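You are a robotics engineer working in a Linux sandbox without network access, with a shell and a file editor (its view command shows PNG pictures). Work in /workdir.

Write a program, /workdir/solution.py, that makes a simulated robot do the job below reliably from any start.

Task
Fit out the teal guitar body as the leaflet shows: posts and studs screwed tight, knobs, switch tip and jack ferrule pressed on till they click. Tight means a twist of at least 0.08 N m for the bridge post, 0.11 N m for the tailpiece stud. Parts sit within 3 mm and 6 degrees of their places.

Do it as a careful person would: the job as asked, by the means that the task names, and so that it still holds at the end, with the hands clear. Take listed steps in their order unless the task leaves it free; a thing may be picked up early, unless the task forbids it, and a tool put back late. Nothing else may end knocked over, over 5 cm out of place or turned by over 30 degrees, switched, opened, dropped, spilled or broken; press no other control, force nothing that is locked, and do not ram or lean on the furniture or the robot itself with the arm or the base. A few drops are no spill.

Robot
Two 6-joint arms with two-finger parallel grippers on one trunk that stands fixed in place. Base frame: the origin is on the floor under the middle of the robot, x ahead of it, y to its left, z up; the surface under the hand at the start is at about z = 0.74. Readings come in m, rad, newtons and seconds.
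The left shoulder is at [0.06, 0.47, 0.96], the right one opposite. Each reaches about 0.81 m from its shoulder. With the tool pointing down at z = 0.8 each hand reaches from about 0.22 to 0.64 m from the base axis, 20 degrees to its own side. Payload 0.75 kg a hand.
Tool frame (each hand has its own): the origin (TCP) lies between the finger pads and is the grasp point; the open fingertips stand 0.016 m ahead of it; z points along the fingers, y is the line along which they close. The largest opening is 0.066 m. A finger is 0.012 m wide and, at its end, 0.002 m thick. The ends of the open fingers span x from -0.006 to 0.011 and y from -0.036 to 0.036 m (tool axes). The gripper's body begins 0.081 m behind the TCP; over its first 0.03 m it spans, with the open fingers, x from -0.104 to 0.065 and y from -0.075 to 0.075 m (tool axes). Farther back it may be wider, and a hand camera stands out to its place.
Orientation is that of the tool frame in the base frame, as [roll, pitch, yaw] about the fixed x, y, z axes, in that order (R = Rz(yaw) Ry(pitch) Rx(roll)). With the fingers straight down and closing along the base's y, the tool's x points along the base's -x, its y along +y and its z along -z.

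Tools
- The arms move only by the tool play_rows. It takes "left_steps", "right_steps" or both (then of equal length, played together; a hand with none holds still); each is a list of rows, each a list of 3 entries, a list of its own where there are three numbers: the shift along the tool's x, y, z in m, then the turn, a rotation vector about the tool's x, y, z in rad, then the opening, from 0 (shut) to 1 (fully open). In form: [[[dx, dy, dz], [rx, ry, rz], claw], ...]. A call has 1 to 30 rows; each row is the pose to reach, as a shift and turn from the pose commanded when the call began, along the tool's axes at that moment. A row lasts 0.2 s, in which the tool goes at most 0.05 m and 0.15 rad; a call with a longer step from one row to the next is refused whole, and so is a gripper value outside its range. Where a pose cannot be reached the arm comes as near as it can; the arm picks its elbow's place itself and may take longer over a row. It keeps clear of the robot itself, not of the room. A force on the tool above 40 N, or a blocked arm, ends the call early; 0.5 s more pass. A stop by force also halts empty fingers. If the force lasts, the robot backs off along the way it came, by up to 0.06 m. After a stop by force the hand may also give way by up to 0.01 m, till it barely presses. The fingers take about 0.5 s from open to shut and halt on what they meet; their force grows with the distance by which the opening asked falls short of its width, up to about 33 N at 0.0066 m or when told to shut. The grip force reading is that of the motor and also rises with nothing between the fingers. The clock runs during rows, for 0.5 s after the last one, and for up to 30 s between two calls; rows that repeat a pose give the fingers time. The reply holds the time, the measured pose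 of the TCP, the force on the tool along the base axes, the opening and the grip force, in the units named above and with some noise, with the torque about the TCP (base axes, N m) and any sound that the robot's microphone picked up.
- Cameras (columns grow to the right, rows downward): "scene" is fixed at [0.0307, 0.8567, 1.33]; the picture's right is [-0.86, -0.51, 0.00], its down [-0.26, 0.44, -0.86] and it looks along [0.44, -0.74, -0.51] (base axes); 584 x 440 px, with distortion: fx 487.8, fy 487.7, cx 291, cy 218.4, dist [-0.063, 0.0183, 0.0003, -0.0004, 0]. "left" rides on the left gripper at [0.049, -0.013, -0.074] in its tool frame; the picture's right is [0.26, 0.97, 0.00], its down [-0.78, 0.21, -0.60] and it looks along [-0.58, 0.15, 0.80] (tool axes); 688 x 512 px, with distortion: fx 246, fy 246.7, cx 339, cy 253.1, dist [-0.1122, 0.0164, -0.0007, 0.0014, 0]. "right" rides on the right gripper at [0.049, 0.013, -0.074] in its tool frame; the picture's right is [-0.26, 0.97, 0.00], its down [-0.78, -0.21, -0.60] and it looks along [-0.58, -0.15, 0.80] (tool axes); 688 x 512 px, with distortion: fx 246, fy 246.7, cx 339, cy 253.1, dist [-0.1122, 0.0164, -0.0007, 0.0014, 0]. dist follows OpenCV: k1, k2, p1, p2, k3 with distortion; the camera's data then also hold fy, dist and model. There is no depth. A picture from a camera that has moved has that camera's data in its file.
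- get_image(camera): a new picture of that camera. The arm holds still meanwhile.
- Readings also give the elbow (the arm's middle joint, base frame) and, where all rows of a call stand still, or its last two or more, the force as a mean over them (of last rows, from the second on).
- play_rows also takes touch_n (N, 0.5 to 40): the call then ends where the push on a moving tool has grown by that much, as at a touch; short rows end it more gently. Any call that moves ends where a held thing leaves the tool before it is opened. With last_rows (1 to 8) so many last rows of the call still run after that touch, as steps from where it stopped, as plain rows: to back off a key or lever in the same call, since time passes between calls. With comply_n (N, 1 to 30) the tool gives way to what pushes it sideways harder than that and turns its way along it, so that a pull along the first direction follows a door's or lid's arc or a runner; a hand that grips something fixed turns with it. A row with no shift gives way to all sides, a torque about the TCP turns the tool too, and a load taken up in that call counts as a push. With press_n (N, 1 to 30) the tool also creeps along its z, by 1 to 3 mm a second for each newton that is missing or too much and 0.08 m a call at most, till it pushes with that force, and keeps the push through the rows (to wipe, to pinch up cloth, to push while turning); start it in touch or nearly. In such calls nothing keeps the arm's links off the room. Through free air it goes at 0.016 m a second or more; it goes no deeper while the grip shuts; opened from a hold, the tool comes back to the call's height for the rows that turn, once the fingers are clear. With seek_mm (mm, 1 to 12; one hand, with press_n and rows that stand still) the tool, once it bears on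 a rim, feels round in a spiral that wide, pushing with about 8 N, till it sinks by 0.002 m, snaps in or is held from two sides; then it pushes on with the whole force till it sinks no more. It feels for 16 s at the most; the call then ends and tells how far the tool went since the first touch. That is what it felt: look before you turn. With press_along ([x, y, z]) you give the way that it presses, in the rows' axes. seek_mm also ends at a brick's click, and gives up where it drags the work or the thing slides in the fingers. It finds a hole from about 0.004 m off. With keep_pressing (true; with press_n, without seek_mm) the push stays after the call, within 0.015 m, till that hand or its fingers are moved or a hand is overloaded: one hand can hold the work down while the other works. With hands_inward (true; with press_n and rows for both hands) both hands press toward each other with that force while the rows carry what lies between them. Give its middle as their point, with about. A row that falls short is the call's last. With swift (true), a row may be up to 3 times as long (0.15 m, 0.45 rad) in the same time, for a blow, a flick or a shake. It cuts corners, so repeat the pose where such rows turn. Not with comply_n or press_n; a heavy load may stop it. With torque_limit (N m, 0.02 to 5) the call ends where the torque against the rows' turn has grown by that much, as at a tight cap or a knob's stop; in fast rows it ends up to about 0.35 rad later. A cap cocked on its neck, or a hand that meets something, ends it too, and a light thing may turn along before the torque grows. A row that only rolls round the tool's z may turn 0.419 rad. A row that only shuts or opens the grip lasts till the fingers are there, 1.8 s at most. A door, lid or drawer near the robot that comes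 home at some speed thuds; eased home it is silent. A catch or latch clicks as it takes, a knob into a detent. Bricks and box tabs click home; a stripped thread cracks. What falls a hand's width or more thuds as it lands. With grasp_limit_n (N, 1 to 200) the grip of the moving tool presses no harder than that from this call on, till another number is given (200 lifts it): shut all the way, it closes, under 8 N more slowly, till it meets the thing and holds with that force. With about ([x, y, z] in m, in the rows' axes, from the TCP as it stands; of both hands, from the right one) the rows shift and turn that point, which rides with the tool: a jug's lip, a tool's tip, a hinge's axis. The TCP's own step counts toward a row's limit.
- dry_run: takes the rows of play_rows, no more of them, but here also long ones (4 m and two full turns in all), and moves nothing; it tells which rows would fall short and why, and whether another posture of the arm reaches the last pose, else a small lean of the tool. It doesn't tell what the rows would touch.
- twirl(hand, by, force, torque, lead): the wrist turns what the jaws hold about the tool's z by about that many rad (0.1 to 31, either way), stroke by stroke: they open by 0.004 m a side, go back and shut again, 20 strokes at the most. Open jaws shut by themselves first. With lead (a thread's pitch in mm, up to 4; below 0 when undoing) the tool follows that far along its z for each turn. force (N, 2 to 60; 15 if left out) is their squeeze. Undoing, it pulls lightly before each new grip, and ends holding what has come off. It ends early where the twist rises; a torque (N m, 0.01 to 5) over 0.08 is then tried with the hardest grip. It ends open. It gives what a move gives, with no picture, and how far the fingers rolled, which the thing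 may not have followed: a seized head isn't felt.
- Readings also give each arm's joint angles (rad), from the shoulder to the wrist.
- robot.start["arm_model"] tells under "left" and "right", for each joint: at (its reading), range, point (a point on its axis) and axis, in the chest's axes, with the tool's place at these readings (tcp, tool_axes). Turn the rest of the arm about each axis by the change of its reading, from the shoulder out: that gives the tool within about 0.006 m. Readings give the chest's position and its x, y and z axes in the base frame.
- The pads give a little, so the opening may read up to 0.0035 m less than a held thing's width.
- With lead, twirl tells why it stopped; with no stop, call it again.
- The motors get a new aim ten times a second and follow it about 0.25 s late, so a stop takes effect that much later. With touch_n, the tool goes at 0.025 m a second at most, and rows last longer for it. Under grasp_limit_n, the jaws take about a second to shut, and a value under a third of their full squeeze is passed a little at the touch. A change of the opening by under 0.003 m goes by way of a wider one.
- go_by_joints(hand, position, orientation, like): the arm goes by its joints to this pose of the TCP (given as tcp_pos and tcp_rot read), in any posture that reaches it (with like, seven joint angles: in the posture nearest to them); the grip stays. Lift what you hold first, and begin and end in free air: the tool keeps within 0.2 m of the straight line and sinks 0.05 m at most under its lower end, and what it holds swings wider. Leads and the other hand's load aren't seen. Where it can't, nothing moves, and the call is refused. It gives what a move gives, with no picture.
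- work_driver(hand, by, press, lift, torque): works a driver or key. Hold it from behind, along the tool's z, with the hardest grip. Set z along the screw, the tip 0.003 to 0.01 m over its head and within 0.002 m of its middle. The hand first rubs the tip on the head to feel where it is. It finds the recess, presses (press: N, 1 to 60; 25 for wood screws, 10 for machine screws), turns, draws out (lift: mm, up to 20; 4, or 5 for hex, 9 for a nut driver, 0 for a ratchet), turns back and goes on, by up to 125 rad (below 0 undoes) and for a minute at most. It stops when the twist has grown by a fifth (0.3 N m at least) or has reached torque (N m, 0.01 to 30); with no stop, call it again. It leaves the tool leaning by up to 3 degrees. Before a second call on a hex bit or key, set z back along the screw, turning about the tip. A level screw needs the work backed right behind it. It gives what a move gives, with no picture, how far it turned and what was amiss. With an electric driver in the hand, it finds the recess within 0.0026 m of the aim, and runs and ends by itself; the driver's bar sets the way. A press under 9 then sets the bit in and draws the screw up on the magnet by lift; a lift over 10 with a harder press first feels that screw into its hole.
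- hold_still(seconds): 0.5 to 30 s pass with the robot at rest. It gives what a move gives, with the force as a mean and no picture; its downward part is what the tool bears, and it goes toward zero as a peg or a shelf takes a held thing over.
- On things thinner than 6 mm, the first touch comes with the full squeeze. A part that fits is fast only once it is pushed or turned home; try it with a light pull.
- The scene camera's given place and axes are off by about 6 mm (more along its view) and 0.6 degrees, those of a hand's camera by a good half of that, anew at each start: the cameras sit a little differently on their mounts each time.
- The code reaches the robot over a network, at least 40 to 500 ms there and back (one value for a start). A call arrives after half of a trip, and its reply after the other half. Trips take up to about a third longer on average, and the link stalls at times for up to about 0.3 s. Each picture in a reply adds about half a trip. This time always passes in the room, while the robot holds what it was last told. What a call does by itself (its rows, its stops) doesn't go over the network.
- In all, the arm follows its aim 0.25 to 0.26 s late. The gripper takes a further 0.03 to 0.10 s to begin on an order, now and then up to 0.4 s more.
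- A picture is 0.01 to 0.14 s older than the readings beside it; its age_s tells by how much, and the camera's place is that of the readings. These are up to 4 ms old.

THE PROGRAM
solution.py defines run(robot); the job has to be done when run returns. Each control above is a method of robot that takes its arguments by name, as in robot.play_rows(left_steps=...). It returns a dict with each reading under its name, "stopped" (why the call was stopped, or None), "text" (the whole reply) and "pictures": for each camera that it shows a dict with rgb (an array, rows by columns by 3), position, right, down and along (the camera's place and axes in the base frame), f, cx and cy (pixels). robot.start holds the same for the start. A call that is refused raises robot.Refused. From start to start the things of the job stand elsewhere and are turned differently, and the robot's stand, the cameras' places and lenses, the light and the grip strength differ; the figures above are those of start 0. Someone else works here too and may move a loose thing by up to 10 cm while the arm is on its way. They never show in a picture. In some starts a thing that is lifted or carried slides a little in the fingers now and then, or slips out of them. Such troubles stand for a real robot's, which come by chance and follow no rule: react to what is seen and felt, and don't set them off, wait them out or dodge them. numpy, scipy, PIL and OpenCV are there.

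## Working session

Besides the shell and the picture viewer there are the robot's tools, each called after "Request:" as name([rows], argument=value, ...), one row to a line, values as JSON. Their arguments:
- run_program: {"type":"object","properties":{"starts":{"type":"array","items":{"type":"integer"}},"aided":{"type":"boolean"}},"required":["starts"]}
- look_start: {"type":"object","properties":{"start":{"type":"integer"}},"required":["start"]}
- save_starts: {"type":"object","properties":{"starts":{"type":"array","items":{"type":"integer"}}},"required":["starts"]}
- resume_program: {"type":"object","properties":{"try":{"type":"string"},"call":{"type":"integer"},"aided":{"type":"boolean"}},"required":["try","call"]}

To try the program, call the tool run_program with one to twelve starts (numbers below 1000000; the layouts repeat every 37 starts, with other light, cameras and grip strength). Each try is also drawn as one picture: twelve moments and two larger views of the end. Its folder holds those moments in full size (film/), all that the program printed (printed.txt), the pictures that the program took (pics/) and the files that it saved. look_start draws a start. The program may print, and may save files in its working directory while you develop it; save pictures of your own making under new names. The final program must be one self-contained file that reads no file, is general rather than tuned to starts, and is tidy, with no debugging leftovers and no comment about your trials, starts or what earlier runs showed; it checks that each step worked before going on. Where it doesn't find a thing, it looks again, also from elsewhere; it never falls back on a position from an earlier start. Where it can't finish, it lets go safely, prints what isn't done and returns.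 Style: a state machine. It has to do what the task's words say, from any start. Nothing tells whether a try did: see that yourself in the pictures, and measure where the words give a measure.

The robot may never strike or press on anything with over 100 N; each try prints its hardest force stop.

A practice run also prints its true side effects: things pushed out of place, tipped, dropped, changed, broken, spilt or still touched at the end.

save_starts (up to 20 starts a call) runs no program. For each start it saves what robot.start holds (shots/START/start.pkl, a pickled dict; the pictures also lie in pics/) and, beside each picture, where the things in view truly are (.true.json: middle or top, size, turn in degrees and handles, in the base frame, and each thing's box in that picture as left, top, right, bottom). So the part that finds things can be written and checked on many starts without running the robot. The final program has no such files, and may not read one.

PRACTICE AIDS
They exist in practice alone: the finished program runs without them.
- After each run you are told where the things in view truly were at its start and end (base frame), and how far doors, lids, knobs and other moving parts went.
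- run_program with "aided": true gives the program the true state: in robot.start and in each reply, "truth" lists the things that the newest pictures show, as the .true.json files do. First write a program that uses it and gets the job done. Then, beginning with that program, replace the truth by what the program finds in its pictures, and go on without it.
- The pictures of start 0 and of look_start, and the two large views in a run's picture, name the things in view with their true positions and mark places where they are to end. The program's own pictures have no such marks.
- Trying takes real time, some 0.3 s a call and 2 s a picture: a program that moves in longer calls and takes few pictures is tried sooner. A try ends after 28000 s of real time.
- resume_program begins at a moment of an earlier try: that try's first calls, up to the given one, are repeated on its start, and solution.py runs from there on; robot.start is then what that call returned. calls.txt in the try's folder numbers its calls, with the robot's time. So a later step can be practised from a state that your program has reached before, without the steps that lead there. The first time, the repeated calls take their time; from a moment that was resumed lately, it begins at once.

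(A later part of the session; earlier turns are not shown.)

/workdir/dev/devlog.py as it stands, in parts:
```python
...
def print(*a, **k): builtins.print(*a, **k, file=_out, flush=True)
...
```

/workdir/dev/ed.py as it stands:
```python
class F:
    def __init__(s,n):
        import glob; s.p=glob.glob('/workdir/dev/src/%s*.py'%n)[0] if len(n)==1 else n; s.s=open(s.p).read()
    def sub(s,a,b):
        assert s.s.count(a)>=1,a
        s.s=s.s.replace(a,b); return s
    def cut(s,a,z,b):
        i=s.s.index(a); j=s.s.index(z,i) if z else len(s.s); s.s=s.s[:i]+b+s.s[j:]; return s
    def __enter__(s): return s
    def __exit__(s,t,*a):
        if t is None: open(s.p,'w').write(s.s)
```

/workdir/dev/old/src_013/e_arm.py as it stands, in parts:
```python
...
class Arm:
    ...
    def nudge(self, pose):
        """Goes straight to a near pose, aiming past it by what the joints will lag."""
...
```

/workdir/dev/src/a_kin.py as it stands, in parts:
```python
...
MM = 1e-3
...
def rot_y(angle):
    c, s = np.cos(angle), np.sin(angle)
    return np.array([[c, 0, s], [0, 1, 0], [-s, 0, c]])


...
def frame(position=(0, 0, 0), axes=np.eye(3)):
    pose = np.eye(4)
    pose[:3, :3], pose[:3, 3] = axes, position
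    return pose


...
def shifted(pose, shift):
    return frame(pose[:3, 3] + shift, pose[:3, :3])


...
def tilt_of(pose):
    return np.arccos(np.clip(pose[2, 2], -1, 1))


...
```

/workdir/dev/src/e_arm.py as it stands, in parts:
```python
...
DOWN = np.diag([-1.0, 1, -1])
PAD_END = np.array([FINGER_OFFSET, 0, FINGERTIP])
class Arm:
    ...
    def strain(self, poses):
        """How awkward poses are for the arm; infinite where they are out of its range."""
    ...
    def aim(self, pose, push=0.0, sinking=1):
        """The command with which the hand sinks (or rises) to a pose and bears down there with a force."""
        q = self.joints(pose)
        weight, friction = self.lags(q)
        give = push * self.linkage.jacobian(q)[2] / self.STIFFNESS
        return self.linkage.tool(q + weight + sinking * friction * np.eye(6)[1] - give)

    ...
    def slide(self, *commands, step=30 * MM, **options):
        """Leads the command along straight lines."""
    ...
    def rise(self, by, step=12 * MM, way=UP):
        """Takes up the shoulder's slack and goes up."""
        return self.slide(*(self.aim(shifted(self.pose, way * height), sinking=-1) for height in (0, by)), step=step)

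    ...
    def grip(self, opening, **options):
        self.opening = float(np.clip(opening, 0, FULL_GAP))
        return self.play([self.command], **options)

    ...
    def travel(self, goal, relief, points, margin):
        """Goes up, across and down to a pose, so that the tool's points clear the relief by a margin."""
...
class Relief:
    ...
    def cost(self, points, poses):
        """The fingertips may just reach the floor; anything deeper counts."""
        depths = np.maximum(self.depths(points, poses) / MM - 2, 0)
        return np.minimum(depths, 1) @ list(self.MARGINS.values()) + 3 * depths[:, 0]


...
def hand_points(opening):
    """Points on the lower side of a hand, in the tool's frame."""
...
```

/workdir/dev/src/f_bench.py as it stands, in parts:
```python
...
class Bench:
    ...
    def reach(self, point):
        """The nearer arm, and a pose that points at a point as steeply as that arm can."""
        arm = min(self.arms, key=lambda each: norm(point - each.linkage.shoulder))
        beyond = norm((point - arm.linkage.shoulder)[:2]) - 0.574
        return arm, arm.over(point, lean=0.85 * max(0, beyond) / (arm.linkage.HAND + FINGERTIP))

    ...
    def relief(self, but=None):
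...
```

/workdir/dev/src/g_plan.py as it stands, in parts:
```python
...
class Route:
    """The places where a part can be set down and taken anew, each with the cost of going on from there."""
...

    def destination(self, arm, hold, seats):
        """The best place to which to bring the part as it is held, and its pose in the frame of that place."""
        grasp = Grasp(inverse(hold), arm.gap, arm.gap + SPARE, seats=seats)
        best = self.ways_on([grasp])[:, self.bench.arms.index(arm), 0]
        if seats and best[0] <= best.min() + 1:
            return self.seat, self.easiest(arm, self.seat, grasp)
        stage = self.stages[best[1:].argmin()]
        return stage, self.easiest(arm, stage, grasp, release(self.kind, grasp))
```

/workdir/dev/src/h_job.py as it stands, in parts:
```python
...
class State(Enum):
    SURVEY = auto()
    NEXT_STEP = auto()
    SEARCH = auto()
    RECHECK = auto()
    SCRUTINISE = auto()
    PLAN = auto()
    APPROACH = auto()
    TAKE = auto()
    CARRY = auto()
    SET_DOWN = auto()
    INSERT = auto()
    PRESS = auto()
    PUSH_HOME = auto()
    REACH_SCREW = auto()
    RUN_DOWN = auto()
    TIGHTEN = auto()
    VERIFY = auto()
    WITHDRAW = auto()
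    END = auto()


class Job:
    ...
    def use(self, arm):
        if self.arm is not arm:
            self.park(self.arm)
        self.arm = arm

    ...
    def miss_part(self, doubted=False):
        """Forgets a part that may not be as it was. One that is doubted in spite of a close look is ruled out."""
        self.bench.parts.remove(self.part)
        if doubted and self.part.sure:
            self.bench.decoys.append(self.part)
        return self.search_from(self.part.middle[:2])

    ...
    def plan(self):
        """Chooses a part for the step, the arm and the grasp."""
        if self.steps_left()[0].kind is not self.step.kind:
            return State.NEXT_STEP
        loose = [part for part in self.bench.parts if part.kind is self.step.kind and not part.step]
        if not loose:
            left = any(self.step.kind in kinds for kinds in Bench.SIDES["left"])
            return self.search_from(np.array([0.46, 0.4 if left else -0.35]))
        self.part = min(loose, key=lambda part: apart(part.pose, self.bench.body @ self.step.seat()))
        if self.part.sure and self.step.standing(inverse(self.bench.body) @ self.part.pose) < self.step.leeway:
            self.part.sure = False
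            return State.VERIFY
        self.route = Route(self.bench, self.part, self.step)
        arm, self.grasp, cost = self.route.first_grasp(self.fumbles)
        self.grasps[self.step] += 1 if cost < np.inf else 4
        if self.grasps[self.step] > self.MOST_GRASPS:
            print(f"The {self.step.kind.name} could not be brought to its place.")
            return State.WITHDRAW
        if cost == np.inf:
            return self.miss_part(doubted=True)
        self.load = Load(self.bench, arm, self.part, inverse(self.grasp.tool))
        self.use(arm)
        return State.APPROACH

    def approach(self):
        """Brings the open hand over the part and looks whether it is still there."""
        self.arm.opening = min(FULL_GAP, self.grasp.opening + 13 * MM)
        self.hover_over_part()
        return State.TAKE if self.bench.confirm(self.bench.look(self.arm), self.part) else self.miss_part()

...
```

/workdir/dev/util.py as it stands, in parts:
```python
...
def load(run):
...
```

Request:
run_program(starts=[24,61,98,27,64,101,32,69], aided=true)

```text
start 24: the program ran to its end; ended at 832 s after 425 calls; force stops 0; side effects: none; picture: runs/031_start24/film.png
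truly, at the start (base frame, m): neck pickup middle [0.489, -0.503, 0.752], turned -39.0 degrees; pickup ring middle [0.468, -0.262, 0.744], turned -89.0 degrees; bridge pickup middle [0.314, -0.335, 0.752], turned -136.0 degrees; pickup ring middle [0.715, -0.469, 0.744], turned 133.0 degrees; guitar bridge middle [0.365, -0.442, 0.746], turned -102.0 degrees; tailpiece middle [0.654, -0.236, 0.746], turned 14.0 degrees; white pickguard middle [0.562, 0.408, 0.758], turned -86.0 degrees; bridge post middle [0.384, -0.235, 0.754], turned 29.0 degrees; tailpiece stud middle [0.649, -0.362, 0.755], turned 107.0 degrees; bridge post middle [0.463, -0.431, 0.754], turned -24.0 degrees; tailpiece stud middle [0.67, -0.285, 0.749], turned -159.0 degrees; volume knob middle [0.321, 0.318, 0.747], turned 135.0 degrees; volume knob middle [0.672, 0.238, 0.747], turned 124.0 degrees; tone knob middle [0.405, 0.342, 0.747], turned 20.0 degrees; tone knob middle [0.717, 0.372, 0.747], turned -33.0 degrees; switch tip middle [0.388, 0.423, 0.749], turned -64.0 degrees
truly, at the end (base frame, m): neck pickup middle [0.489, -0.503, 0.752], turned -39.0 degrees; pickup ring middle [0.468, -0.262, 0.744], turned -89.0 degrees; bridge pickup middle [0.314, -0.335, 0.752], turned -136.0 degrees; pickup ring middle [0.715, -0.469, 0.744], turned 133.0 degrees; guitar bridge middle [0.365, -0.442, 0.746], turned -102.0 degrees; tailpiece middle [0.654, -0.236, 0.746], turned 14.0 degrees; white pickguard middle [0.562, 0.408, 0.758], turned -86.0 degrees; switch washer middle [0.483, 0.458, 0.757], turned -86.0 degrees; bridge post middle [0.384, -0.235, 0.754], turned 29.0 degrees; tailpiece stud middle [0.649, -0.362, 0.755], turned 107.0 degrees; bridge post middle [0.463, -0.431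, 0.754], turned -24.0 degrees; tailpiece stud middle [0.67, -0.285, 0.749], turned -159.0 degrees; volume knob middle [0.321, 0.318, 0.747], turned 135.0 degrees; volume knob middle [0.672, 0.238, 0.747], turned 124.0 degrees; tone knob middle [0.378, 0.158, 0.794], turned -10.0 degrees; tone knob middle [0.338, 0.176, 0.794], turned -16.0 degrees
calls 425 pics 91 sim 832 wall 963 cpu 280 mem 286 left []

start 61: the program ran to its end; ended at 763 s after 423 calls; force stops 0; side effects: none; picture: runs/031_start61/film.png
truly, at the start (base frame, m): neck pickup middle [0.489, -0.503, 0.752], turned -39.0 degrees; pickup ring middle [0.468, -0.262, 0.744], turned -89.0 degrees; bridge pickup middle [0.314, -0.335, 0.752], turned -136.0 degrees; pickup ring middle [0.715, -0.469, 0.744], turned 133.0 degrees; guitar bridge middle [0.365, -0.442, 0.746], turned -102.0 degrees; tailpiece middle [0.654, -0.236, 0.746], turned 14.0 degrees; white pickguard middle [0.562, 0.408, 0.758], turned -86.0 degrees; switch washer middle [0.483, 0.458, 0.757], turned -86.0 degrees; bridge post middle [0.384, -0.235, 0.754], turned 29.0 degrees; tailpiece stud middle [0.649, -0.362, 0.755], turned 107.0 degrees; bridge post middle [0.463, -0.431, 0.754], turned -24.0 degrees; tailpiece stud middle [0.67, -0.285, 0.749], turned -159.0 degrees; volume knob middle [0.321, 0.318, 0.747], turned 135.0 degrees; volume knob middle [0.672, 0.238, 0.747], turned 124.0 degrees; tone knob middle [0.405, 0.342, 0.747], turned 20.0 degrees; tone knob middle [0.717, 0.372, 0.747], turned -33.0 degrees
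truly, at the end (base frame, m): neck pickup middle [0.489, -0.503, 0.752], turned -39.0 degrees; pickup ring middle [0.468, -0.262, 0.744], turned -89.0 degrees; bridge pickup middle [0.314, -0.335, 0.752], turned -136.0 degrees; pickup ring middle [0.715, -0.469, 0.744], turned 133.0 degrees; guitar bridge middle [0.365, -0.442, 0.746], turned -102.0 degrees; tailpiece middle [0.654, -0.236, 0.746], turned 14.0 degrees; white pickguard middle [0.562, 0.408, 0.758], turned -86.0 degrees; switch washer middle [0.483, 0.458, 0.757], turned -86.0 degrees; bridge post middle [0.384, -0.235, 0.754], turned 29.0 degrees; tailpiece stud middle [0.649, -0.362, 0.755], turned 107.0 degrees; bridge post middle [0.463, -0.431, 0.754], turned -24.0 degrees; tailpiece stud middle [0.67, -0.285, 0.749], turned -159.0 degrees; volume knob middle [0.321, 0.318, 0.747], turned 135.0 degrees; volume knob middle [0.672, 0.238, 0.747], turned 124.0 degrees; tone knob middle [0.378, 0.158, 0.794], turned -11.0 degrees; tone knob middle [0.338, 0.176, 0.794], turned -17.0 degrees
calls 423 pics 91 sim 763 wall 921 cpu 278 mem 289 left []

start 98: the program ran to its end; ended at 755 s after 411 calls; force stops 0; side effects: none; picture: runs/031_start98/film.png
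truly, at the start (base frame, m): neck pickup middle [0.489, -0.503, 0.752], turned -39.0 degrees; pickup ring middle [0.468, -0.262, 0.744], turned -89.0 degrees; bridge pickup middle [0.314, -0.335, 0.752], turned -136.0 degrees; pickup ring middle [0.715, -0.469, 0.744], turned 133.0 degrees; guitar bridge middle [0.365, -0.442, 0.746], turned -102.0 degrees; tailpiece middle [0.654, -0.236, 0.746], turned 14.0 degrees; white pickguard middle [0.562, 0.408, 0.758], turned -86.0 degrees; switch washer middle [0.483, 0.458, 0.757], turned -86.0 degrees; bridge post middle [0.384, -0.235, 0.754], turned 29.0 degrees; tailpiece stud middle [0.649, -0.362, 0.755], turned 107.0 degrees; bridge post middle [0.463, -0.431, 0.754], turned -24.0 degrees; tailpiece stud middle [0.67, -0.285, 0.749], turned -159.0 degrees; volume knob middle [0.321, 0.318, 0.747], turned 135.0 degrees; volume knob middle [0.672, 0.238, 0.747], turned 124.0 degrees; tone knob middle [0.405, 0.342, 0.747], turned 20.0 degrees; tone knob middle [0.717, 0.372, 0.747], turned -33.0 degrees
truly, at the end (base frame, m): neck pickup middle [0.489, -0.503, 0.752], turned -39.0 degrees; pickup ring middle [0.468, -0.262, 0.744], turned -89.0 degrees; bridge pickup middle [0.314, -0.335, 0.752], turned -136.0 degrees; pickup ring middle [0.715, -0.469, 0.744], turned 133.0 degrees; guitar bridge middle [0.365, -0.442, 0.746], turned -102.0 degrees; tailpiece middle [0.654, -0.236, 0.746], turned 14.0 degrees; white pickguard middle [0.562, 0.408, 0.758], turned -86.0 degrees; bridge post middle [0.384, -0.235, 0.754], turned 29.0 degrees; tailpiece stud middle [0.649, -0.362, 0.755], turned 107.0 degrees; bridge post middle [0.463, -0.431, 0.754], turned -24.0 degrees; tailpiece stud middle [0.67,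 -0.285, 0.749], turned -159.0 degrees; volume knob middle [0.321, 0.318, 0.747], turned 135.0 degrees; volume knob middle [0.672, 0.238, 0.747], turned 124.0 degrees; tone knob middle [0.378, 0.158, 0.794], turned -10.0 degrees; tone knob middle [0.338, 0.176, 0.794], turned -17.0 degrees; switch tip middle [0.546, -0.11, 0.801], turned -140.0 degrees
calls 411 pics 88 sim 755 wall 941 cpu 285 mem 286 left []

start 27: the program ran to its end; ended at 358 s after 189 calls; force stops 0; side effects: none; picture: runs/031_start27/film.png
truly, at the start (base frame, m): neck pickup middle [0.33, -0.268, 0.752], turned -79.0 degrees; pickup ring middle [0.463, -0.251, 0.744], turned -103.0 degrees; bridge pickup middle [0.391, -0.355, 0.752], turned 93.0 degrees; pickup ring middle [0.686, -0.371, 0.744], turned -65.0 degrees; guitar bridge middle [0.488, -0.324, 0.746], turned 73.0 degrees; tailpiece middle [0.464, -0.511, 0.746], turned -102.0 degrees; white pickguard middle [0.575, 0.384, 0.758], turned -88.0 degrees; switch washer middle [0.498, 0.437, 0.757], turned -88.0 degrees; bridge post middle [0.494, -0.39, 0.754], turned 40.0 degrees; tailpiece stud middle [0.312, -0.379, 0.755], turned -5.0 degrees; bridge post middle [0.378, -0.454, 0.754], turned -51.0 degrees; tailpiece stud middle [0.45, -0.255, 0.755], turned 153.0 degrees; volume knob middle [0.42, 0.362, 0.747], turned 154.0 degrees; volume knob middle [0.292, 0.371, 0.747], turned -167.0 degrees; tone knob middle [0.337, 0.324, 0.747], turned -146.0 degrees; tone knob middle [0.408, 0.431, 0.747], turned 171.0 degrees
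truly, at the end (base frame, m): neck pickup middle [0.33, -0.268, 0.752], turned -79.0 degrees; pickup ring middle [0.463, -0.251, 0.744], turned -103.0 degrees; bridge pickup middle [0.391, -0.355, 0.752], turned 93.0 degrees; pickup ring middle [0.686, -0.371, 0.744], turned -65.0 degrees; guitar bridge middle [0.488, -0.324, 0.746], turned 73.0 degrees; tailpiece middle [0.464, -0.511, 0.746], turned -102.0 degrees; white pickguard middle [0.575, 0.384, 0.758], turned -88.0 degrees; bridge post middle [0.494, -0.39, 0.754], turned 40.0 degrees; tailpiece stud middle [0.312, -0.379, 0.755], turned -5.0 degrees; bridge post middle [0.378, -0.454, 0.754], turned -51.0 degrees; tailpiece stud middle [0.45, -0.255, 0.755], turned 153.0 degrees; volume knob middle [0.42, 0.362, 0.747], turned 154.0 degrees; volume knob middle [0.292, 0.371, 0.747], turned -167.0 degrees; tone knob middle [0.337, 0.324, 0.747], turned -146.0 degrees; switch tip middle [0.547, -0.11, 0.8], turned 157.0 degrees; jack ferrule middle [0.413, 0.212, 0.782], turned -6.0 degrees
calls 189 pics 37 sim 358 wall 495 cpu 96 mem 289 left []

start 64: the program ran to its end; ended at 222 s after 124 calls; force stops 0; side effects: none; picture: runs/031_start64/film.png
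truly, at the start (base frame, m): neck pickup middle [0.33, -0.268, 0.752], turned -79.0 degrees; pickup ring middle [0.463, -0.251, 0.744], turned -103.0 degrees; bridge pickup middle [0.391, -0.355, 0.752], turned 93.0 degrees; pickup ring middle [0.686, -0.371, 0.744], turned -65.0 degrees; guitar bridge middle [0.488, -0.324, 0.746], turned 73.0 degrees; tailpiece middle [0.464, -0.511, 0.746], turned -102.0 degrees; white pickguard middle [0.575, 0.384, 0.758], turned -88.0 degrees; switch washer middle [0.498, 0.437, 0.757], turned -88.0 degrees; bridge post middle [0.494, -0.39, 0.754], turned 40.0 degrees; tailpiece stud middle [0.312, -0.379, 0.755], turned -5.0 degrees; bridge post middle [0.378, -0.454, 0.754], turned -51.0 degrees; tailpiece stud middle [0.45, -0.255, 0.755], turned 153.0 degrees; volume knob middle [0.42, 0.362, 0.747], turned 154.0 degrees; volume knob middle [0.292, 0.371, 0.747], turned -167.0 degrees; tone knob middle [0.337, 0.324, 0.747], turned -146.0 degrees; tone knob middle [0.408, 0.431, 0.747], turned 171.0 degrees
truly, at the end (base frame, m): neck pickup middle [0.33, -0.268, 0.752], turned -79.0 degrees; bridge pickup middle [0.391, -0.355, 0.752], turned 93.0 degrees; pickup ring middle [0.686, -0.371, 0.744], turned -65.0 degrees; guitar bridge middle [0.488, -0.324, 0.746], turned 73.0 degrees; tailpiece middle [0.464, -0.511, 0.746], turned -102.0 degrees; white pickguard middle [0.575, 0.384, 0.758], turned -88.0 degrees; switch washer middle [0.498, 0.437, 0.757], turned -88.0 degrees; bridge post middle [0.494, -0.39, 0.754], turned 40.0 degrees; tailpiece stud middle [0.312, -0.379, 0.755], turned -5.0 degrees; bridge post middle [0.378, -0.454, 0.754], turned -51.0 degrees; volume knob middle [0.42, 0.362, 0.747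], turned 154.0 degrees; volume knob middle [0.292, 0.371, 0.747], turned -167.0 degrees; tone knob middle [0.337, 0.324, 0.747], turned -146.0 degrees; tone knob middle [0.408, 0.431, 0.747], turned 171.0 degrees; switch tip middle [0.547, -0.11, 0.799], turned 148.0 degrees; jack ferrule middle [0.413, 0.212, 0.782], turned 38.0 degrees
calls 124 pics 26 sim 222 wall 341 cpu 67 mem 294 left []

start 101: the program ran to its end; ended at 221 s after 124 calls; force stops 0; side effects: none; picture: runs/031_start101/film.png
truly, at the start (base frame, m): neck pickup middle [0.33, -0.268, 0.752], turned -79.0 degrees; pickup ring middle [0.463, -0.251, 0.744], turned -103.0 degrees; bridge pickup middle [0.391, -0.355, 0.752], turned 93.0 degrees; pickup ring middle [0.686, -0.371, 0.744], turned -65.0 degrees; guitar bridge middle [0.488, -0.324, 0.746], turned 73.0 degrees; tailpiece middle [0.464, -0.511, 0.746], turned -102.0 degrees; white pickguard middle [0.575, 0.384, 0.758], turned -88.0 degrees; switch washer middle [0.498, 0.437, 0.757], turned -88.0 degrees; bridge post middle [0.494, -0.39, 0.754], turned 40.0 degrees; tailpiece stud middle [0.312, -0.379, 0.755], turned -5.0 degrees; bridge post middle [0.378, -0.454, 0.754], turned -51.0 degrees; tailpiece stud middle [0.45, -0.255, 0.755], turned 153.0 degrees; volume knob middle [0.42, 0.362, 0.747], turned 154.0 degrees; volume knob middle [0.292, 0.371, 0.747], turned -167.0 degrees; tone knob middle [0.337, 0.324, 0.747], turned -146.0 degrees; tone knob middle [0.408, 0.431, 0.747], turned 171.0 degrees
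truly, at the end (base frame, m): neck pickup middle [0.33, -0.268, 0.752], turned -79.0 degrees; bridge pickup middle [0.391, -0.355, 0.752], turned 93.0 degrees; pickup ring middle [0.686, -0.371, 0.744], turned -65.0 degrees; guitar bridge middle [0.488, -0.324, 0.746], turned 73.0 degrees; tailpiece middle [0.464, -0.511, 0.746], turned -102.0 degrees; white pickguard middle [0.575, 0.384, 0.758], turned -88.0 degrees; switch washer middle [0.498, 0.437, 0.757], turned -88.0 degrees; bridge post middle [0.494, -0.39, 0.754], turned 40.0 degrees; tailpiece stud middle [0.312, -0.379, 0.755], turned -5.0 degrees; bridge post middle [0.378, -0.454, 0.754], turned -51.0 degrees; volume knob middle [0.42, 0.362, 0.747], turned 154.0 degrees; volume knob middle [0.292, 0.371, 0.747], turned -167.0 degrees; tone knob middle [0.337, 0.324, 0.747], turned -146.0 degrees; tone knob middle [0.408, 0.431, 0.747], turned 171.0 degrees; switch tip middle [0.547, -0.11, 0.8], turned 155.0 degrees; trim board middle [0.54, 0.383, 0.751], turned -88.0 degrees
calls 124 pics 26 sim 221 wall 357 cpu 69 mem 289 left []

start 32: the program ran to its end; ended at 255 s after 111 calls; force stops 0; side effects: none; picture: runs/031_start32/film.png
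truly, at the start (base frame, m): neck pickup middle [0.5, -0.461, 0.752], turned -120.0 degrees; pickup ring middle [0.459, -0.248, 0.744], turned -103.0 degrees; bridge pickup middle [0.382, -0.354, 0.752], turned -3.0 degrees; pickup ring middle [0.48, -0.33, 0.744], turned -94.0 degrees; guitar bridge middle [0.393, -0.46, 0.746], turned -9.0 degrees; tailpiece middle [0.708, -0.396, 0.746], turned 8.0 degrees; white pickguard middle [0.573, 0.375, 0.758], turned -90.0 degrees; switch washer middle [0.498, 0.43, 0.757], turned -90.0 degrees; bridge post middle [0.321, -0.26, 0.754], turned 96.0 degrees; tailpiece stud middle [0.285, -0.385, 0.755], turned 172.0 degrees; bridge post middle [0.702, -0.268, 0.754], turned 147.0 degrees; tailpiece stud middle [0.319, -0.324, 0.755], turned -88.0 degrees; volume knob middle [0.363, 0.451, 0.747], turned 132.0 degrees; volume knob middle [0.401, 0.513, 0.747], turned 28.0 degrees; tone knob middle [0.408, 0.336, 0.747], turned -80.0 degrees; tone knob middle [0.306, 0.367, 0.747], turned 82.0 degrees
truly, at the end (base frame, m): neck pickup middle [0.5, -0.461, 0.752], turned -120.0 degrees; pickup ring middle [0.459, -0.248, 0.744], turned -103.0 degrees; pickup ring middle [0.48, -0.33, 0.744], turned -94.0 degrees; guitar bridge middle [0.393, -0.46, 0.746], turned -9.0 degrees; tailpiece middle [0.462, 0.126, 0.79], turned -90.0 degrees; white pickguard middle [0.573, 0.375, 0.758], turned -90.0 degrees; switch washer middle [0.498, 0.43, 0.757], turned -90.0 degrees; bridge post middle [0.321, -0.26, 0.754], turned 96.0 degrees; tailpiece stud middle [0.285, -0.385, 0.755], turned 172.0 degrees; bridge post middle [0.702, -0.268, 0.754], turned 147.0 degrees; tailpiece stud middle [0.319, -0.324, 0.755], turned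 -88.0 degrees; tone knob middle [0.408, 0.336, 0.747], turned -80.0 degrees; switch tip middle [0.398, 0.291, 0.749], turned 36.0 degrees; trim board middle [0.538, 0.375, 0.751], turned -90.0 degrees; stud block middle [0.573, -0.315, 0.749], turned -90.0 degrees; electric guitar body middle [0.458, 0.024, 0.77], turned -90.0 degrees
calls 111 pics 25 sim 255 wall 394 cpu 78 mem 293 left []

start 69: the program ran to its end; ended at 227 s after 113 calls; force stops 0; side effects: none; picture: runs/031_start69/film.png
truly, at the start (base frame, m): neck pickup middle [0.5, -0.461, 0.752], turned -120.0 degrees; pickup ring middle [0.459, -0.248, 0.744], turned -103.0 degrees; bridge pickup middle [0.382, -0.354, 0.752], turned -3.0 degrees; pickup ring middle [0.48, -0.33, 0.744], turned -94.0 degrees; guitar bridge middle [0.393, -0.46, 0.746], turned -9.0 degrees; tailpiece middle [0.708, -0.396, 0.746], turned 8.0 degrees; white pickguard middle [0.573, 0.375, 0.758], turned -90.0 degrees; switch washer middle [0.498, 0.43, 0.757], turned -90.0 degrees; bridge post middle [0.321, -0.26, 0.754], turned 96.0 degrees; tailpiece stud middle [0.285, -0.385, 0.755], turned 172.0 degrees; bridge post middle [0.702, -0.268, 0.754], turned 147.0 degrees; tailpiece stud middle [0.319, -0.324, 0.755], turned -88.0 degrees; volume knob middle [0.363, 0.451, 0.747], turned 132.0 degrees; volume knob middle [0.401, 0.513, 0.747], turned 28.0 degrees; tone knob middle [0.408, 0.336, 0.747], turned -80.0 degrees; tone knob middle [0.306, 0.367, 0.747], turned 82.0 degrees
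truly, at the end (base frame, m): neck pickup middle [0.5, -0.461, 0.752], turned -120.0 degrees; pickup ring middle [0.459, -0.248, 0.744], turned -103.0 degrees; bridge pickup middle [0.464, 0.025, 0.782], turned 90.0 degrees; pickup ring middle [0.48, -0.33, 0.744], turned -94.0 degrees; guitar bridge middle [0.393, -0.46, 0.746], turned -9.0 degrees; tailpiece middle [0.463, 0.126, 0.79], turned -90.0 degrees; white pickguard middle [0.573, 0.375, 0.758], turned -90.0 degrees; switch washer middle [0.498, 0.43, 0.757], turned -90.0 degrees; bridge post middle [0.321, -0.26, 0.754], turned 96.0 degrees; tailpiece stud middle [0.285, -0.385, 0.755], turned 172.0 degrees; bridge post middle [0.702, -0.268, 0.754], turned 147.0 degrees; tailpiece stud middle [0.319, -0.324, 0.755], turned -88.0 degrees; volume knob middle [0.363, 0.451, 0.747], turned 132.0 degrees; volume knob middle [0.401, 0.513, 0.747], turned 28.0 degrees; tone knob middle [0.408, 0.336, 0.747], turned -80.0 degrees; tone knob middle [0.306, 0.367, 0.747], turned 82.0 degrees
calls 113 pics 24 sim 227 wall 375 cpu 77 mem 286 left []
```

```bash
cd /workdir/dev; python3 s.py 031; grep -h -A2 "RECHECK" ../runs/031_start24/out.txt | grep -v "^--" | cut -c1-200; grep -h "weigh" ../runs/031_start61/out.txt | cut -c1-160
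```

```text
== 031_start101
survey -stud body [464.3 78.8 785. -89.8]
11 #46 L40> I(stir4)p V79,79, PUSH* V88,88,
13 #80 L12ff D R12> Ip* V71,81, W | calls 124 pics 26 sim 221 wall 357 cpu 69 mem 289 left []
== 031_start24
survey -ferrule -stud body [464.6 74.7 785. -90.3]
11 #46 S#46 S#65 SC:no S#95 S#112 S#129 SC:no S#159 S#176 S#193 S#210 RC SC:e8/0.58t175 L152(c40.3)~t107 D S#256 SC:e5/0.47t74 L36(f47)~> I(stir4)p* V78,80,
13 #310 S#310 SC:e6/0.64t0=t0 L0f D R8>> Ip* V64,81,
14 #383 L0> I*p V79,79,
15 #403 L24> Ip* V83,83, W | calls 425 pics 91 sim 832 wall 963 cpu 280 mem 286 left []
== 031_start27
survey -stud body [465.7 77.7 784.9 -89.9]
11 #46 L40> I(stir8)>? Ip V17,72,15,31,22,31, S#93 SC:e12/0.74t46 L24> Ip* V94,95,
13 #143 L16f(cal2.0) D R12> I*p V76,86, W | calls 189 pics 37 sim 358 wall 495 cpu 96 mem 289 left []
== 031_start32
survey -tip body [464.9 81.5 785. -89.4]
2 #46 R32(c17.2)ff D L0> I V73,72,
6 #87 R20> I(stir4) V68,68, W | calls 111 pics 25 sim 255 wall 394 cpu 78 mem 293 left []
== 031_start61
survey -ferrule -stud body [464.2 74.8 785. -90.2]
11 #46 S#46 S#65 SC:no S#95 S#112 S#129 S#146 S#163 S#180 S#197 RC SC:e11/0.69t179 L136(c39.4)t91t90 D S#248 SC:e7/0.55t72 L36>> Ip* {#298 heard: pop} V83,83, PUSH* V87,89,
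13 #312 S#312 SC:e6/0.69t0=t0 L0f D R8> I*p V71,85,74,82,
14 #383 L0> I*p V86,85,
15 #403 L24> I*p V90,90, W | calls 423 pics 91 sim 763 wall 921 cpu 278 mem 289 left []
== 031_start64
survey -stud body [464.8 78.5 785. -89.8]
11 #46 L40> I(stir5)p* {#67 heard: pop} V76,80, PUSH* V82,84,
13 #81 L16f D R12>> I*p V71,75, W | calls 124 pics 26 sim 222 wall 341 cpu 67 mem 294 left []
== 031_start69
survey -knob -tip body [464.8 81.8 785. -89.4]
2 #46 R32(c17.1)f D L0> I V75,75,
6 #89 R20> I V69,69, W | calls 113 pics 24 sim 227 wall 375 cpu 77 mem 286 left []
== 031_start98
survey -ferrule -stud body [464.6 75.3 785. -90.2]
11 #46 S#46 S#65 SC:no S#95 S#112 S#129 S#146 S#163 S#180 S#197 RC SC:e11/0.70t179 L136(c39.4)t91 D S#241 SC:e7/0.55t73 L36~> I(stir4)p* V81,83,
13 #294 S#294 SC:e7/0.71t0 L0f D R8> I*(stir4)p V73,85,81,82,
14 #368 L0> I*p V84,84,
15 #388 L24> Ip* V90,90, W | calls 411 pics 88 sim 755 wall 941 cpu 285 mem 286 left []
 RECHECK #210 t440
   cal#219 [-0.4 -0.3 -0.2]
   weigh#223 e5/0.55(426,350,756)t21 
   weigh#65  
   weigh#82 e3/0.43(405,356,763)t2 
   weigh#95  
   weigh#112  
   weigh#129  
   weigh#146  
   weigh#163  
   weigh#180  
   weigh#197  
   weigh#210 e7/0.70(424,351,755)t6 
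   weigh#210 e11/0.69(425,351,750)t179 e8/0.60(425,351,739)t0 e6/0.49(425,351,745)t152 
   weigh#223 e11/0.69(425,351,749)t179 e7/0.55(425,352,739)t4 
   weigh#265 e9/0.65(412,395,749)t75 e7/0.55(405,341,760)t158 e5/0.46(412,396,746)t149 
   weigh#278 e7/0.55(412,395,749)t72 
   weigh#329 e4/0.60(391,419,747)t16 e4/0.59(391,422,747)t24 yaw -65 tilt 0 foot 740
   weigh#342 e6/0.69(391,421,749)t0 e4/0.52(391,419,749)t25 e4/0.51(391,423,749)t31 yaw -65 tilt 0 foot 740
```

```bash
cd /workdir/dev; sed -n '/^STEP 2/,/^STEP 6/p' ../runs/031_start32/out.txt | cut -c1-170 | head -60; grep -h "gap [0-9.]* [0-9]" ../runs/031_start{27,32,24}/out.txt | paste - - | head -30
```

```text
STEP 2 tailpiece #46 t92
 PLAN #46 t92
   plan right cost 17.2 gcost 8.6 lean 32 seats 0 [ 3.7 -0.1  5.1] places 54 width 18
 APPROACH #46 t92
    travel#47 [ 0.7  1.9 -0.8] gap 66.0
   fit#48 0.83 [ 0.7 -0.7  0.1 -0.3 -0.2 -0.3]
 TAKE #48 t129
    sink[9.] [ 1.8 -1.1 12.5 -0.1] F [1 0 2]
    sink[4.] [-0.7 -1.3  3.3 -0.1] F [-4  0  2]
    sink[0.2] [-2.6 -0.6 -2.4 -0. ] F [-13  -3   2]
    sink[4.] [ 0.9  0.6  3.4 -0.3] F [-10  -2   4]
    sink[0.2] [ 1.2  0.9  2.6 -0. ] F [-1 -1  2]
    sink[0.2] [0.  0.6 0.  0.1] F [-6 -2  3]
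    settled#55 True
    gap 17.9 5.6
    gap 17.5 25.1
 CARRY #57 t145
   dest 0 [382.9   4.  785. ] tilt 0 lean 32 cost 2.0 stretch 0.534
    travel#59 [0.6 1.8 0.8] gap 17.5
   cal#60 [-0.2 -0.7  0.1]
   fit#60 0.77 [-3.1  5.3  0.3 -1.   0.9  0.1]
   inspect True [ 5.5 -0.2  3.   1.3 -0.4  0.9]
   dest 0 [382.9   4.  785. ] tilt 0 lean 32 cost 2.0 stretch 0.528
    travel#61 [ 0.1 -0.2 -0.4] gap 17.5
   cal#62 [-0.2 -0.2 -0.1]
   fit#62 0.79 [-0.   0.   0.1 -0.2  0.1  0. ]
   inspect True [ 0.1  0.1 -0.   0.  -0.  -0.1]
 SET_DOWN #62 t160
    sink[5.] [-0.9 -0.3  4.1  0.4] F [-2 -2  1]
    sink[2.] [-0.6 -0.1  1.2  0.3] F [ 0 -1  2]
    sink[-0.7] [-0.4  0.   0.1  0.2] F [-2 -2  2]
 PLAN #68 t169
   plan left cost 0.1 gcost 0.0 lean 0 seats 1 [0.  0.  2.5] places 54 width 18
 APPROACH #70 t176
    travel#71 [-0.8  1.5 -3.9] gap 42.0
   cal#72 [ 0.   0.  -0.4]
   fit#72 0.74 [ 0.6 -0.4 -0.  -0.2 -0.3  0.1]
 TAKE #72 t180
    sink[9.] [ 0.9 -2.4 11.7 -0.2] F [ 1 -3  3]
    sink[4.] [0.2 0.  4.1 0.2] F [-2  4  2]
    sink[0.2] [-0.2  0.8  1.   0.1] F [-2  2  3]
    settled#75 True
    gap 17.9 7.2
    gap 17.7 25.8
 CARRY #77 t189
   dest 1 [464.1 129.5 784.9] tilt 0 lean 0 cost 0.1 stretch 0.533
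    travel#78 [-2.4  1.4 -2.2] gap 17.7
   cal#79 [-0.3 -0.1 -0.1]
   fit#79 0.69 [ 0.1 -0.2  1.9  1.1 -0.5 -0.1]
   inspect True [-0.1  0.6 -0.3 -0.   0.3 -0.4]
 INSERT #79 t193
    sink[5.] [ 1.4 -1.2  7.3 -0.2] F [ 2 -1  2]
    sink[2.] [ 0.5 -0.3  2.9  0.2] F [1 0 2]
    sink[-0.5  0.5] [-0.1  0.3 -1.   0.2] F [0 0 2]
 VERIFY #85 t202
   cal#87 [-0.  -0.1  0.1]
   fit#87 0.73 [-1.   0.3  0.   0.2 -0.2 -0.1]
   fit#87 0.72 [-1.   0.3 -0.   0.2 -0.3 -0.1]
STEP 6 black pickup #87 t204
    gap 19.4 7.2	    gap 18.6 26.3
    gap 18.2 6.5	    gap 17.9 27.0
    gap 9.9 7.2	    gap 9.1 28.7
    gap 9.9 12.7	    gap 9.5 28.9
    gap 17.9 5.6	    gap 17.5 25.1
    gap 17.9 7.2	    gap 17.7 25.8
    gap 37.7 7.0	    gap 37.6 25.2
    gap 19.4 9.1	    gap 18.6 32.7
    gap 18.0 7.8	    gap 17.4 32.5
    gap 9.9 6.4	    gap 9.3 33.0
    gap 9.9 5.9	    gap 9.3 32.4
    gap 23.2 8.8	    gap 22.6 31.0
    gap 22.6 7.8	    gap 22.0 31.8
```

```bash
cd /workdir/dev; sed -n '/^STEP 11/,/SEARCH/p' ../runs/031_start27/out.txt | cut -c1-150 | grep -v "cal#" | head -70; sed -n '/^STEP 11/,/^STEP 13/p' ../runs/031_start101/out.txt | cut -c1-150 | sed -n '/CARRY/,$p' | grep -v "cal#"
```

```text
STEP 11 jack ferrule #46 t80
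 PLAN #46 t80
   plan left cost 6.3 gcost 0.0 lean 40 seats 1 [ 3.4 -0.9 16. ] places 18 width 20
 APPROACH #47 t112
    travel#48 [2.6 1.1 3.1] gap 44.1
   fit#49 0.73 [-3.   0.1  0.1 -0.  -0.2 -0. ]
 TAKE #49 t117
    travel#50 [-1.6  0.3 -2.6] gap 31.2
    sink[9.] [-1.3 -0.2  7.4 -0.1] F [-10   2   3]
    sink[4.] [-1.2 -0.3  1.5 -0.1] F [-13   2   3]
    sink[0.2] [ 1.4 -0.5  2.5 -0.2] F [-2  0  2]
    sink[0.2] [ 1.4 -0.5  2.3  0. ] F [-2  0  4]
    sink[0.2] [-0.1 -0.2 -0.7  0.1] F [ 6 -1  2]
    settled#55 True
    gap 19.4 7.2
    gap 18.6 26.3
 CARRY #57 t128
   dest 1 [415.5 211.6 773.4] tilt 0 lean 40 cost 3.2 stretch 0.371
    travel#58 [-0.3  2.2 -2.8] gap 18.6
   fit#59 0.77 [ 2.3  0.9 -1.   0.2  0.2 -0.3]
   inspect True [-0.4 -0.2  0.  -0.   0.1  0. ]
 INSERT #59 t132
    sink[5.] [ 0.  -0.5  6.5  0.1] F [-1  0  2]
    sink[2.] [ 0.3 -0.6  3.1  0.1] F [ 0 -1  3]
    stir[ 0.  -2.7  1.1  1. ] [ 1.8 -1.   1.5 -0.3] F [-3  3 11]
    stir[-2.2 -2.7  1.9  2. ] [ 1.3 -1.6  0.7 -0.3] F [-1 -1 10]
    stir[-2.2 -2.7  2.7  3. ] [-2.8 -3.5 -2.4 -0.4] F [-3  0 10]
    stir[-2.4 -7.4  1.1  2.5] [-2.  -4.  -2.9 -0.5] F [-6  3 16]
    stir[-2.9 -7.9  2.   3.5] [-1.3 -3.5 -4.7 -0.6] F [-5  2 14]
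    stir[-4.7 -9.7  2.   3.5] [-0.2 -3.5 -5.6 -0.5] F [-4  0 15]
    stir[ -5.6 -10.6   2.    3.5] [-0.5 -3.1 -6.  -0.3] F [-3  1 16]
    stir[ -6.  -11.    2.9   4.5] [ -3.1  -2.3 -11.   -0.3] F [-3 -2  9]
 CARRY #70 t158
   dest 1 [415.5 211.6 773.4] tilt 0 lean 40 cost 3.2 stretch 0.371
    travel#71 [-0.4  1.9 -1.4] gap 17.9
   fit#72 0.38 [-1.9 -2.   0.9 -8.3 19.5  3.4]
   inspect False [0. 0. 0. 0. 0. 0.]
 INSERT #72 t160
    sink[5.] [-0.1 -1.3  6.2  0.1] F [-1  2  2]
    sink[2.] [-0.7 -0.5  1.4  0.2] F [0 0 2]
    stir[ 0.  -1.8  1.1  1. ] [-0.8  0.1 -3.7 -0.3] F [-1  2  1]
    stir[-3.7 -8.7  1.1  2.5] [-0.4  1.  -9.6 -0. ] F [-3  0  5]
    stir[ -9.6 -11.8   1.1   2.5] [ -0.2  -0.2 -10.1  -0.3] F [-4  0  8]
 PRESS #77 t170
    sink[-10.6   6. ] [ -0.2  -0.9 -10.4  -0.3] F [-4  0 10]
    sink[-10.9   9. ] [ -0.8  -1.5 -10.9  -0.5] F [-3  1 12]
    sink[-11.4  12. ] [ -1.1  -1.7 -11.2  -0.5] F [-4  3 17]
 VERIFY #83 t177
   fit#85 0.17 [-0.2  0.7  0.  -0.2 -0.1 -0. ]
   fit#85 0.72 [  0.9   0.4   7.7   1.1 -34.3  10.2]
   fit#89 0.15 [-0.7 -0.1  0.5  0.  -0.2  0. ]
   fit#89 0.31 [-2.8  1.7 -4.7  4.7  3.3  0.2]
   fit#93 0.22 [-0.7  0.4  0.5 -0.  -0.3 -0. ]
   fit#93 0.31 [-2.5  1.2 -4.9  4.1  3.5  0.3]
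 SEARCH #93 t191
 CARRY #54 t119
   dest 1 [413.8 212.6 773.5] tilt 0 lean 40 cost 3.1 stretch 0.374
    travel#55 [-1.8  0.5 -1.2] gap 18.9
   fit#56 0.92 [ 0.1 -0.4 -0.2  0.1  0.   0. ]
   inspect True [-1.1  0.3 -0.   0.   0.1 -0.5]
 INSERT #56 t124
    sink[5.] [ 2.  -0.5  6.6 -0.2] F [ 1 -1  2]
    sink[2.] [1.  0.4 2.9 0.1] F [ 1 -1  2]
    stir[ 0.  -2.7  1.1  1. ] [-0.3 -1.8 -2.   0.1] F [ 0 -2  4]
    stir[-2.2 -2.7  1.9  2. ] [-0.4 -1.5 -4.1 -0.3] F [ 2 -2  1]
    stir[-4.1 -9.1  1.1  2.5] [ -0.3  -1.6 -10.    0.2] F [ 1 -3  3]
    stir[-10.  -11.6   1.1   2.5] [ -0.2  -1.5 -10.6   0.3] F [ 0 -1  7]
 PRESS #62 t134
    sink[-11.1   6. ] [ -0.3  -1.4 -10.6   0.1] F [-1 -2 10]
    sink[-11.1   9. ] [ -0.2  -1.4 -10.6   0.1] F [ 2 -2 12]
    sink[-11.1  12. ] [ -0.2  -1.4 -10.7   0.2] F [ 2 -1 16]
 VERIFY #68 t140
   fit#70 0.79 [-0.1 -0.3  0.6 -0.   0.1 -0. ]
   fit#70 0.79 [-0.1 -0.7  0.4 -0.3  0.4 -0. ]
 PUSH_HOME #70 t142
    gap 0.0 23.6
    travel#72 [ 0.2 -0.3 -0.3] gap 0.0
    sink[-3.5] [ 0.7 -0.5 -2.8 -0. ] F [-1  1  2]
    sink[-6.5] [ 1.7 -0.9 -4.7 -0. ] F [0 0 2]
   !#75 play_rows: heard: snap
    sink[-12.   2.] [  0.6  -0.2 -11.3  -0.1] F [-2  2  6]
    sink[-12.   7.] [  0.7  -0.1 -11.4   0. ] F [-1  2 13]
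    sink[-12.  12.] [  0.7  -0.1 -11.4   0. ] F [ 0  0 17]
 VERIFY #78 t154
   fit#80 0.88 [-0.1  0.  -0.5  0.   0.2  0. ]
   fit#80 0.88 [-0.5  0.1 -0.3  0.3  1.3 -0. ]
STEP 13 switch tip #80 t156
```

```bash
cd /workdir/dev; python3 s.py 022 023 024 025 026 027 028 030 031 2>/dev/null | grep -E "^(0|1|3|4|11) " | grep -E "[LR](32|36|40|44|48)" | sed -e 's/ R [0-9].*//' | cut -c1-210
```

```text
4 #682 R(cal4.6) V23,51,34,49,30,43, S#701 SC:e12/0.74t89=t92 L88(c35.8)~ S#757 SC:e11/0.71t89=t91 L88(c30.7)t88 D S#803 SC:e12/0.75t87=t90 L48> I V87,88,
0 #46 R0(f02) S#48 SC:e8/0.57t59=t59 R44f D L0>> I V86,85,
4 #340 S#340 SC(cal2.7):e13/0.77t88=t90 R44ff2 D L0> I V69,71,
4 #392 R0(f26) S#396 SC:e12/0.76t87=t90 R44>> I V91,92,
4 #335 S#335 S#354 SC:no S#384 SC:e11/0.69t148=t147 R120(c35.8)~t90 D S#434 SC(cal1.9):e12/0.76t87=t90 R44>> I V90,92,
11 #740 L36>> Ip* V83,87,
0 #46 R36> I V75,81,
0 #46 R36(f10) S#48 SC:e10/0.62t58=t59 R88(c63.3) {#83 right hand out of reach, approached as far as the arm can: row 1 (row 1: joint 2 at its end (1} {#85 right hand out of reach, approached as far as the arm 
4 #839 R32> I V84,87,
1 #65 S#65 S#82 S#99 S#116 SC:e11/0.66t1=t0 R32> I V84,85,
3 #482 R0(f03) S#486 SC:e12/0.72t86=t90 R88(c37.9)t91t90 D S#536 SC:e10/0.67t87=t90 R48> I V82,83,
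0 #46 R40>(cal1.7)> I V78,80,
1 #67 S#67 SC:e7/0.55t89=t90 R48~>> I V(cal1.7)79,81,
3 #263 R0(f28) S#267 SC:e11/0.72t87=t90 R44(c15.1)ff2 D L0> I V70,73,
4 #337 S#337 SC:e13/0.76t87=t90 R48> I V86,88,
1 #84 S#84 SC:e8/0.55t90=t90 R40(c17.7)(f49)f D L0> I V86,86,
4 #311 S#311 SC:e10/0.65t88=t90 R48f4 D L0>> I V71,76,
0 #46 R36> I(stir4)>f D L4> I V77,78,
3 #367 L144(c40.0)~t99t97 D S#393 SC:e10/0.67t87=t90 L36> I V86,89,
0 #46 R36>> I V72,78,
0 #46 R36(cal1.7)> I V74,77,
4 #277 R32> I V83,85,
0 #46 R32> I V79,81,
4 #403 S#403 S#422 S#439 S#456 S#473 S#490 S#507 SC:e9/0.64t149=t147 R112(c35.8)~t90 D S#556 SC:e11/0.69t87=t90 R44>> I V88,88,
0 #46 R32> I V78,78,
0 #46 R32>> I V74,78,
3 #424 L96(c36.6)t90 D S#442 SC:e12/0.74t87=t90 L48~> I V78,80,
4 #337 S#337 SC(cal1.9):e12/0.74t87=t90 R44ff2 D L0> I V67,68,
1 #79 R4fff D L0(f38) S#105 SC:e9/0.60t60=t59 R36>> I V71,74,
1 #80 S#80 SC:no S#112 SC:e8/0.57t124=t126 R136(c38.4)(f47)t91 D S#158 SC:e7/0.51t89=t90 R44(cal2.0)> I V94,94,
4 #428 S#428 S#447 S#464 SC:no S#494 S#511 S#528 S#545 SC:e8/0.57t149=t147 R112(c35.9)~t91 D S#593 SC:e10/0.64t86=t90 R48> I(stir4) V68,72,
11 #900 L40>> I(stir4)p* V77,78,
0 #46 R36>> I V79,81,
0 #46 R36> I {F40#64}(stir4)> I V75,78,
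0 #46 R40> I V80,83,
1 #67 S#67 SC:e8/0.56t89=t90 R48(c14.8)~f4 D L0> I V83,82,
3 #285 R0(f28) S#289 SC:e11/0.68t87=t90 R48(c15.0)f3 {#332 right hand out of reach, approached as far as the arm can: row 17 (row 17: the arm would meet}f7 D S#343 SC:e12/0.79t1=t0 L0> I V78,81,
4 #392 S#392 SC:e13/0.78t88=t90 R48> I V84,84,
1 #81 S#81 SC:e8/0.56t89=t90 R48(c17.4)(cal2.3)f3 D L0(f29) S#134 SC:e9/0.58t60=t59 R40> I V75,78,
4 #347 R0(f33) S#351(cal1.9) SC:e11/0.70t87=t90 R48f3 D L0> I V61,63,
11 #46 L40 S#63 SC:no S#93 SC:no S#123 | No jack ferrule was found. W | calls 125 pics 31 sim 254 wall 473 cpu 106 mem 289 left [11]
11 #46 L40>> I*(stir4)p V83,84, W | calls 75 pics 20 sim 156 wall 411 cpu 65 mem 293 left []
11 #46 L40> I(stir4)p V79,79, PUSH* V88,88,
11 #46 S#46 S#65 SC:no S#95 S#112 S#129 SC:no S#159 S#176 S#193 S#210 RC SC:e8/0.58t175 L152(c40.3)~t107 D S#256 SC:e5/0.47t74 L36(f47)~> I(stir4)p* V78,80,
11 #46 L40> I(stir8)>? Ip V17,72,15,31,22,31, S#93 SC:e12/0.74t46 L24> Ip* V94,95,
11 #46 S#46 S#65 SC:no S#95 S#112 S#129 S#146 S#163 S#180 S#197 RC SC:e11/0.69t179 L136(c39.4)t91t90 D S#248 SC:e7/0.55t72 L36>> Ip* {#298 heard: pop} V83,83, PUSH* V87,89,
11 #46 L40> I(stir5)p* {#67 heard: pop} V76,80, PUSH* V82,84,
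11 #46 S#46 S#65 SC:no S#95 S#112 S#129 S#146 S#163 S#180 S#197 RC SC:e11/0.70t179 L136(c39.4)t91 D S#241 SC:e7/0.55t73 L36~> I(stir4)p* V81,83,
```

```bash
cd /workdir/dev; cp -r src old/src_031; cat > /tmp/e.py <<'EOF'
from ed import *
with F('g') as f:
    f.sub('''    def destination(self, arm, hold, seats):''','''    def nudge(self):
        """For a bar that lies crosswise far out: the arm and the two ends of a push that turns it; else None."""
        kind, (arm, _) = self.kind, self.bench.reach(self.start.pose[:3, 3])
        outward = self.start.pose[:3, 3] - arm.linkage.shoulder
        pose = max(self.start.pose @ kind.turns, key=lambda each: each[:3, 0] @ outward)
        beside = np.array([-kind.grips[0].width / 2 - 14, np.copysign(26, pose[:3, 1] @ outward), 7]) * MM
        tool = pose @ frame(beside, rot_y(-0.8) @ DOWN) @ frame(-PAD_END)
        crosswise = kind.period == np.pi and tilt_of(pose) < 0.1 and pose[:3, 0] @ outward > 0.65
        if crosswise and arm.strain(tool) + self.relief.cost(hand_points(0), tool[None])[0] < self.HOPELESS:
            return arm, tool, shifted(tool, pose[:3, 0] * 36 * MM)
        return None

    def destination(self, arm, hold, seats):''')
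with F('h') as f:
    f.sub('''    APPROACH = auto()
''','''    NUDGE = auto()
    APPROACH = auto()
''')
    f.sub('''        if cost == np.inf:
            return self.miss_part(doubted=True)
''','''        if cost > Route.HOPELESS and self.route.nudge():
            return State.NUDGE
        if cost == np.inf:
            return self.miss_part(doubted=True)
''')
    f.sub('''    def approach(self):''','''    def nudge(self):
        """Pushes the far end of a bar away with the shut fingertips, so that a leaning hand can take it."""
        arm, start, end = self.route.nudge()
        self.use(arm)
        arm.grip(0)
        if arm.travel(start, self.bench.relief(), hand_points(0), 15 * MM):
            arm.slide(arm.aim(end), step=4 * MM)
        arm.rise(30 * MM, way=-start[:3, 2])
        return self.miss_part()

    def approach(self):''')
EOF
PYTHONPATH=. python3 /tmp/e.py
python3 - <<'EOF'
import json,glob
for s in (10,11,8):
    for f in glob.glob('/workdir/shots/%d/**/*.true.json'%s,recursive=True):
        j=json.load(open(f)); j=j if isinstance(j,list) else j.get('things',j)
        print(s,[(t['name'],t['centre'],t['yaw']) for t in j if t['name'] in('neck pickup','bridge pickup','tailpiece')])
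EOF
```

```text
10 [('neck pickup', [0.443, -0.263, 0.752], -84.0), ('bridge pickup', [0.702, -0.38, 0.752], -173.0), ('tailpiece', [0.535, -0.464, 0.746], -109.0)]
10 [('neck pickup', [0.443, -0.263, 0.752], -84.0), ('bridge pickup', [0.702, -0.38, 0.752], -173.0), ('tailpiece', [0.535, -0.464, 0.746], -109.0)]
10 [('neck pickup', [0.443, -0.263, 0.752], -84.0), ('bridge pickup', [0.702, -0.38, 0.752], -173.0), ('tailpiece', [0.535, -0.464, 0.746], -109.0)]
11 [('neck pickup', [0.35, -0.4, 0.752], -163.0), ('bridge pickup', [0.57, -0.451, 0.752], -73.0), ('tailpiece', [0.669, -0.399, 0.746], -17.0)]
11 [('neck pickup', [0.35, -0.4, 0.752], -163.0), ('bridge pickup', [0.57, -0.451, 0.752], -73.0), ('tailpiece', [0.669, -0.399, 0.746], -17.0)]
11 [('neck pickup', [0.35, -0.4, 0.752], -163.0), ('bridge pickup', [0.57, -0.451, 0.752], -73.0), ('tailpiece', [0.669, -0.399, 0.746], -17.0)]
8 [('neck pickup', [0.32, -0.287, 0.752], 83.0), ('bridge pickup', [0.346, -0.373, 0.752], 40.0), ('tailpiece', [0.625, -0.539, 0.746], -37.0)]
8 [('neck pickup', [0.32, -0.287, 0.752], 83.0), ('bridge pickup', [0.346, -0.373, 0.752], 40.0), ('tailpiece', [0.625, -0.539, 0.746], -37.0)]
8 [('neck pickup', [0.32, -0.287, 0.752], 83.0), ('bridge pickup', [0.346, -0.373, 0.752], 40.0), ('tailpiece', [0.625, -0.539, 0.746], -37.0)]
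```

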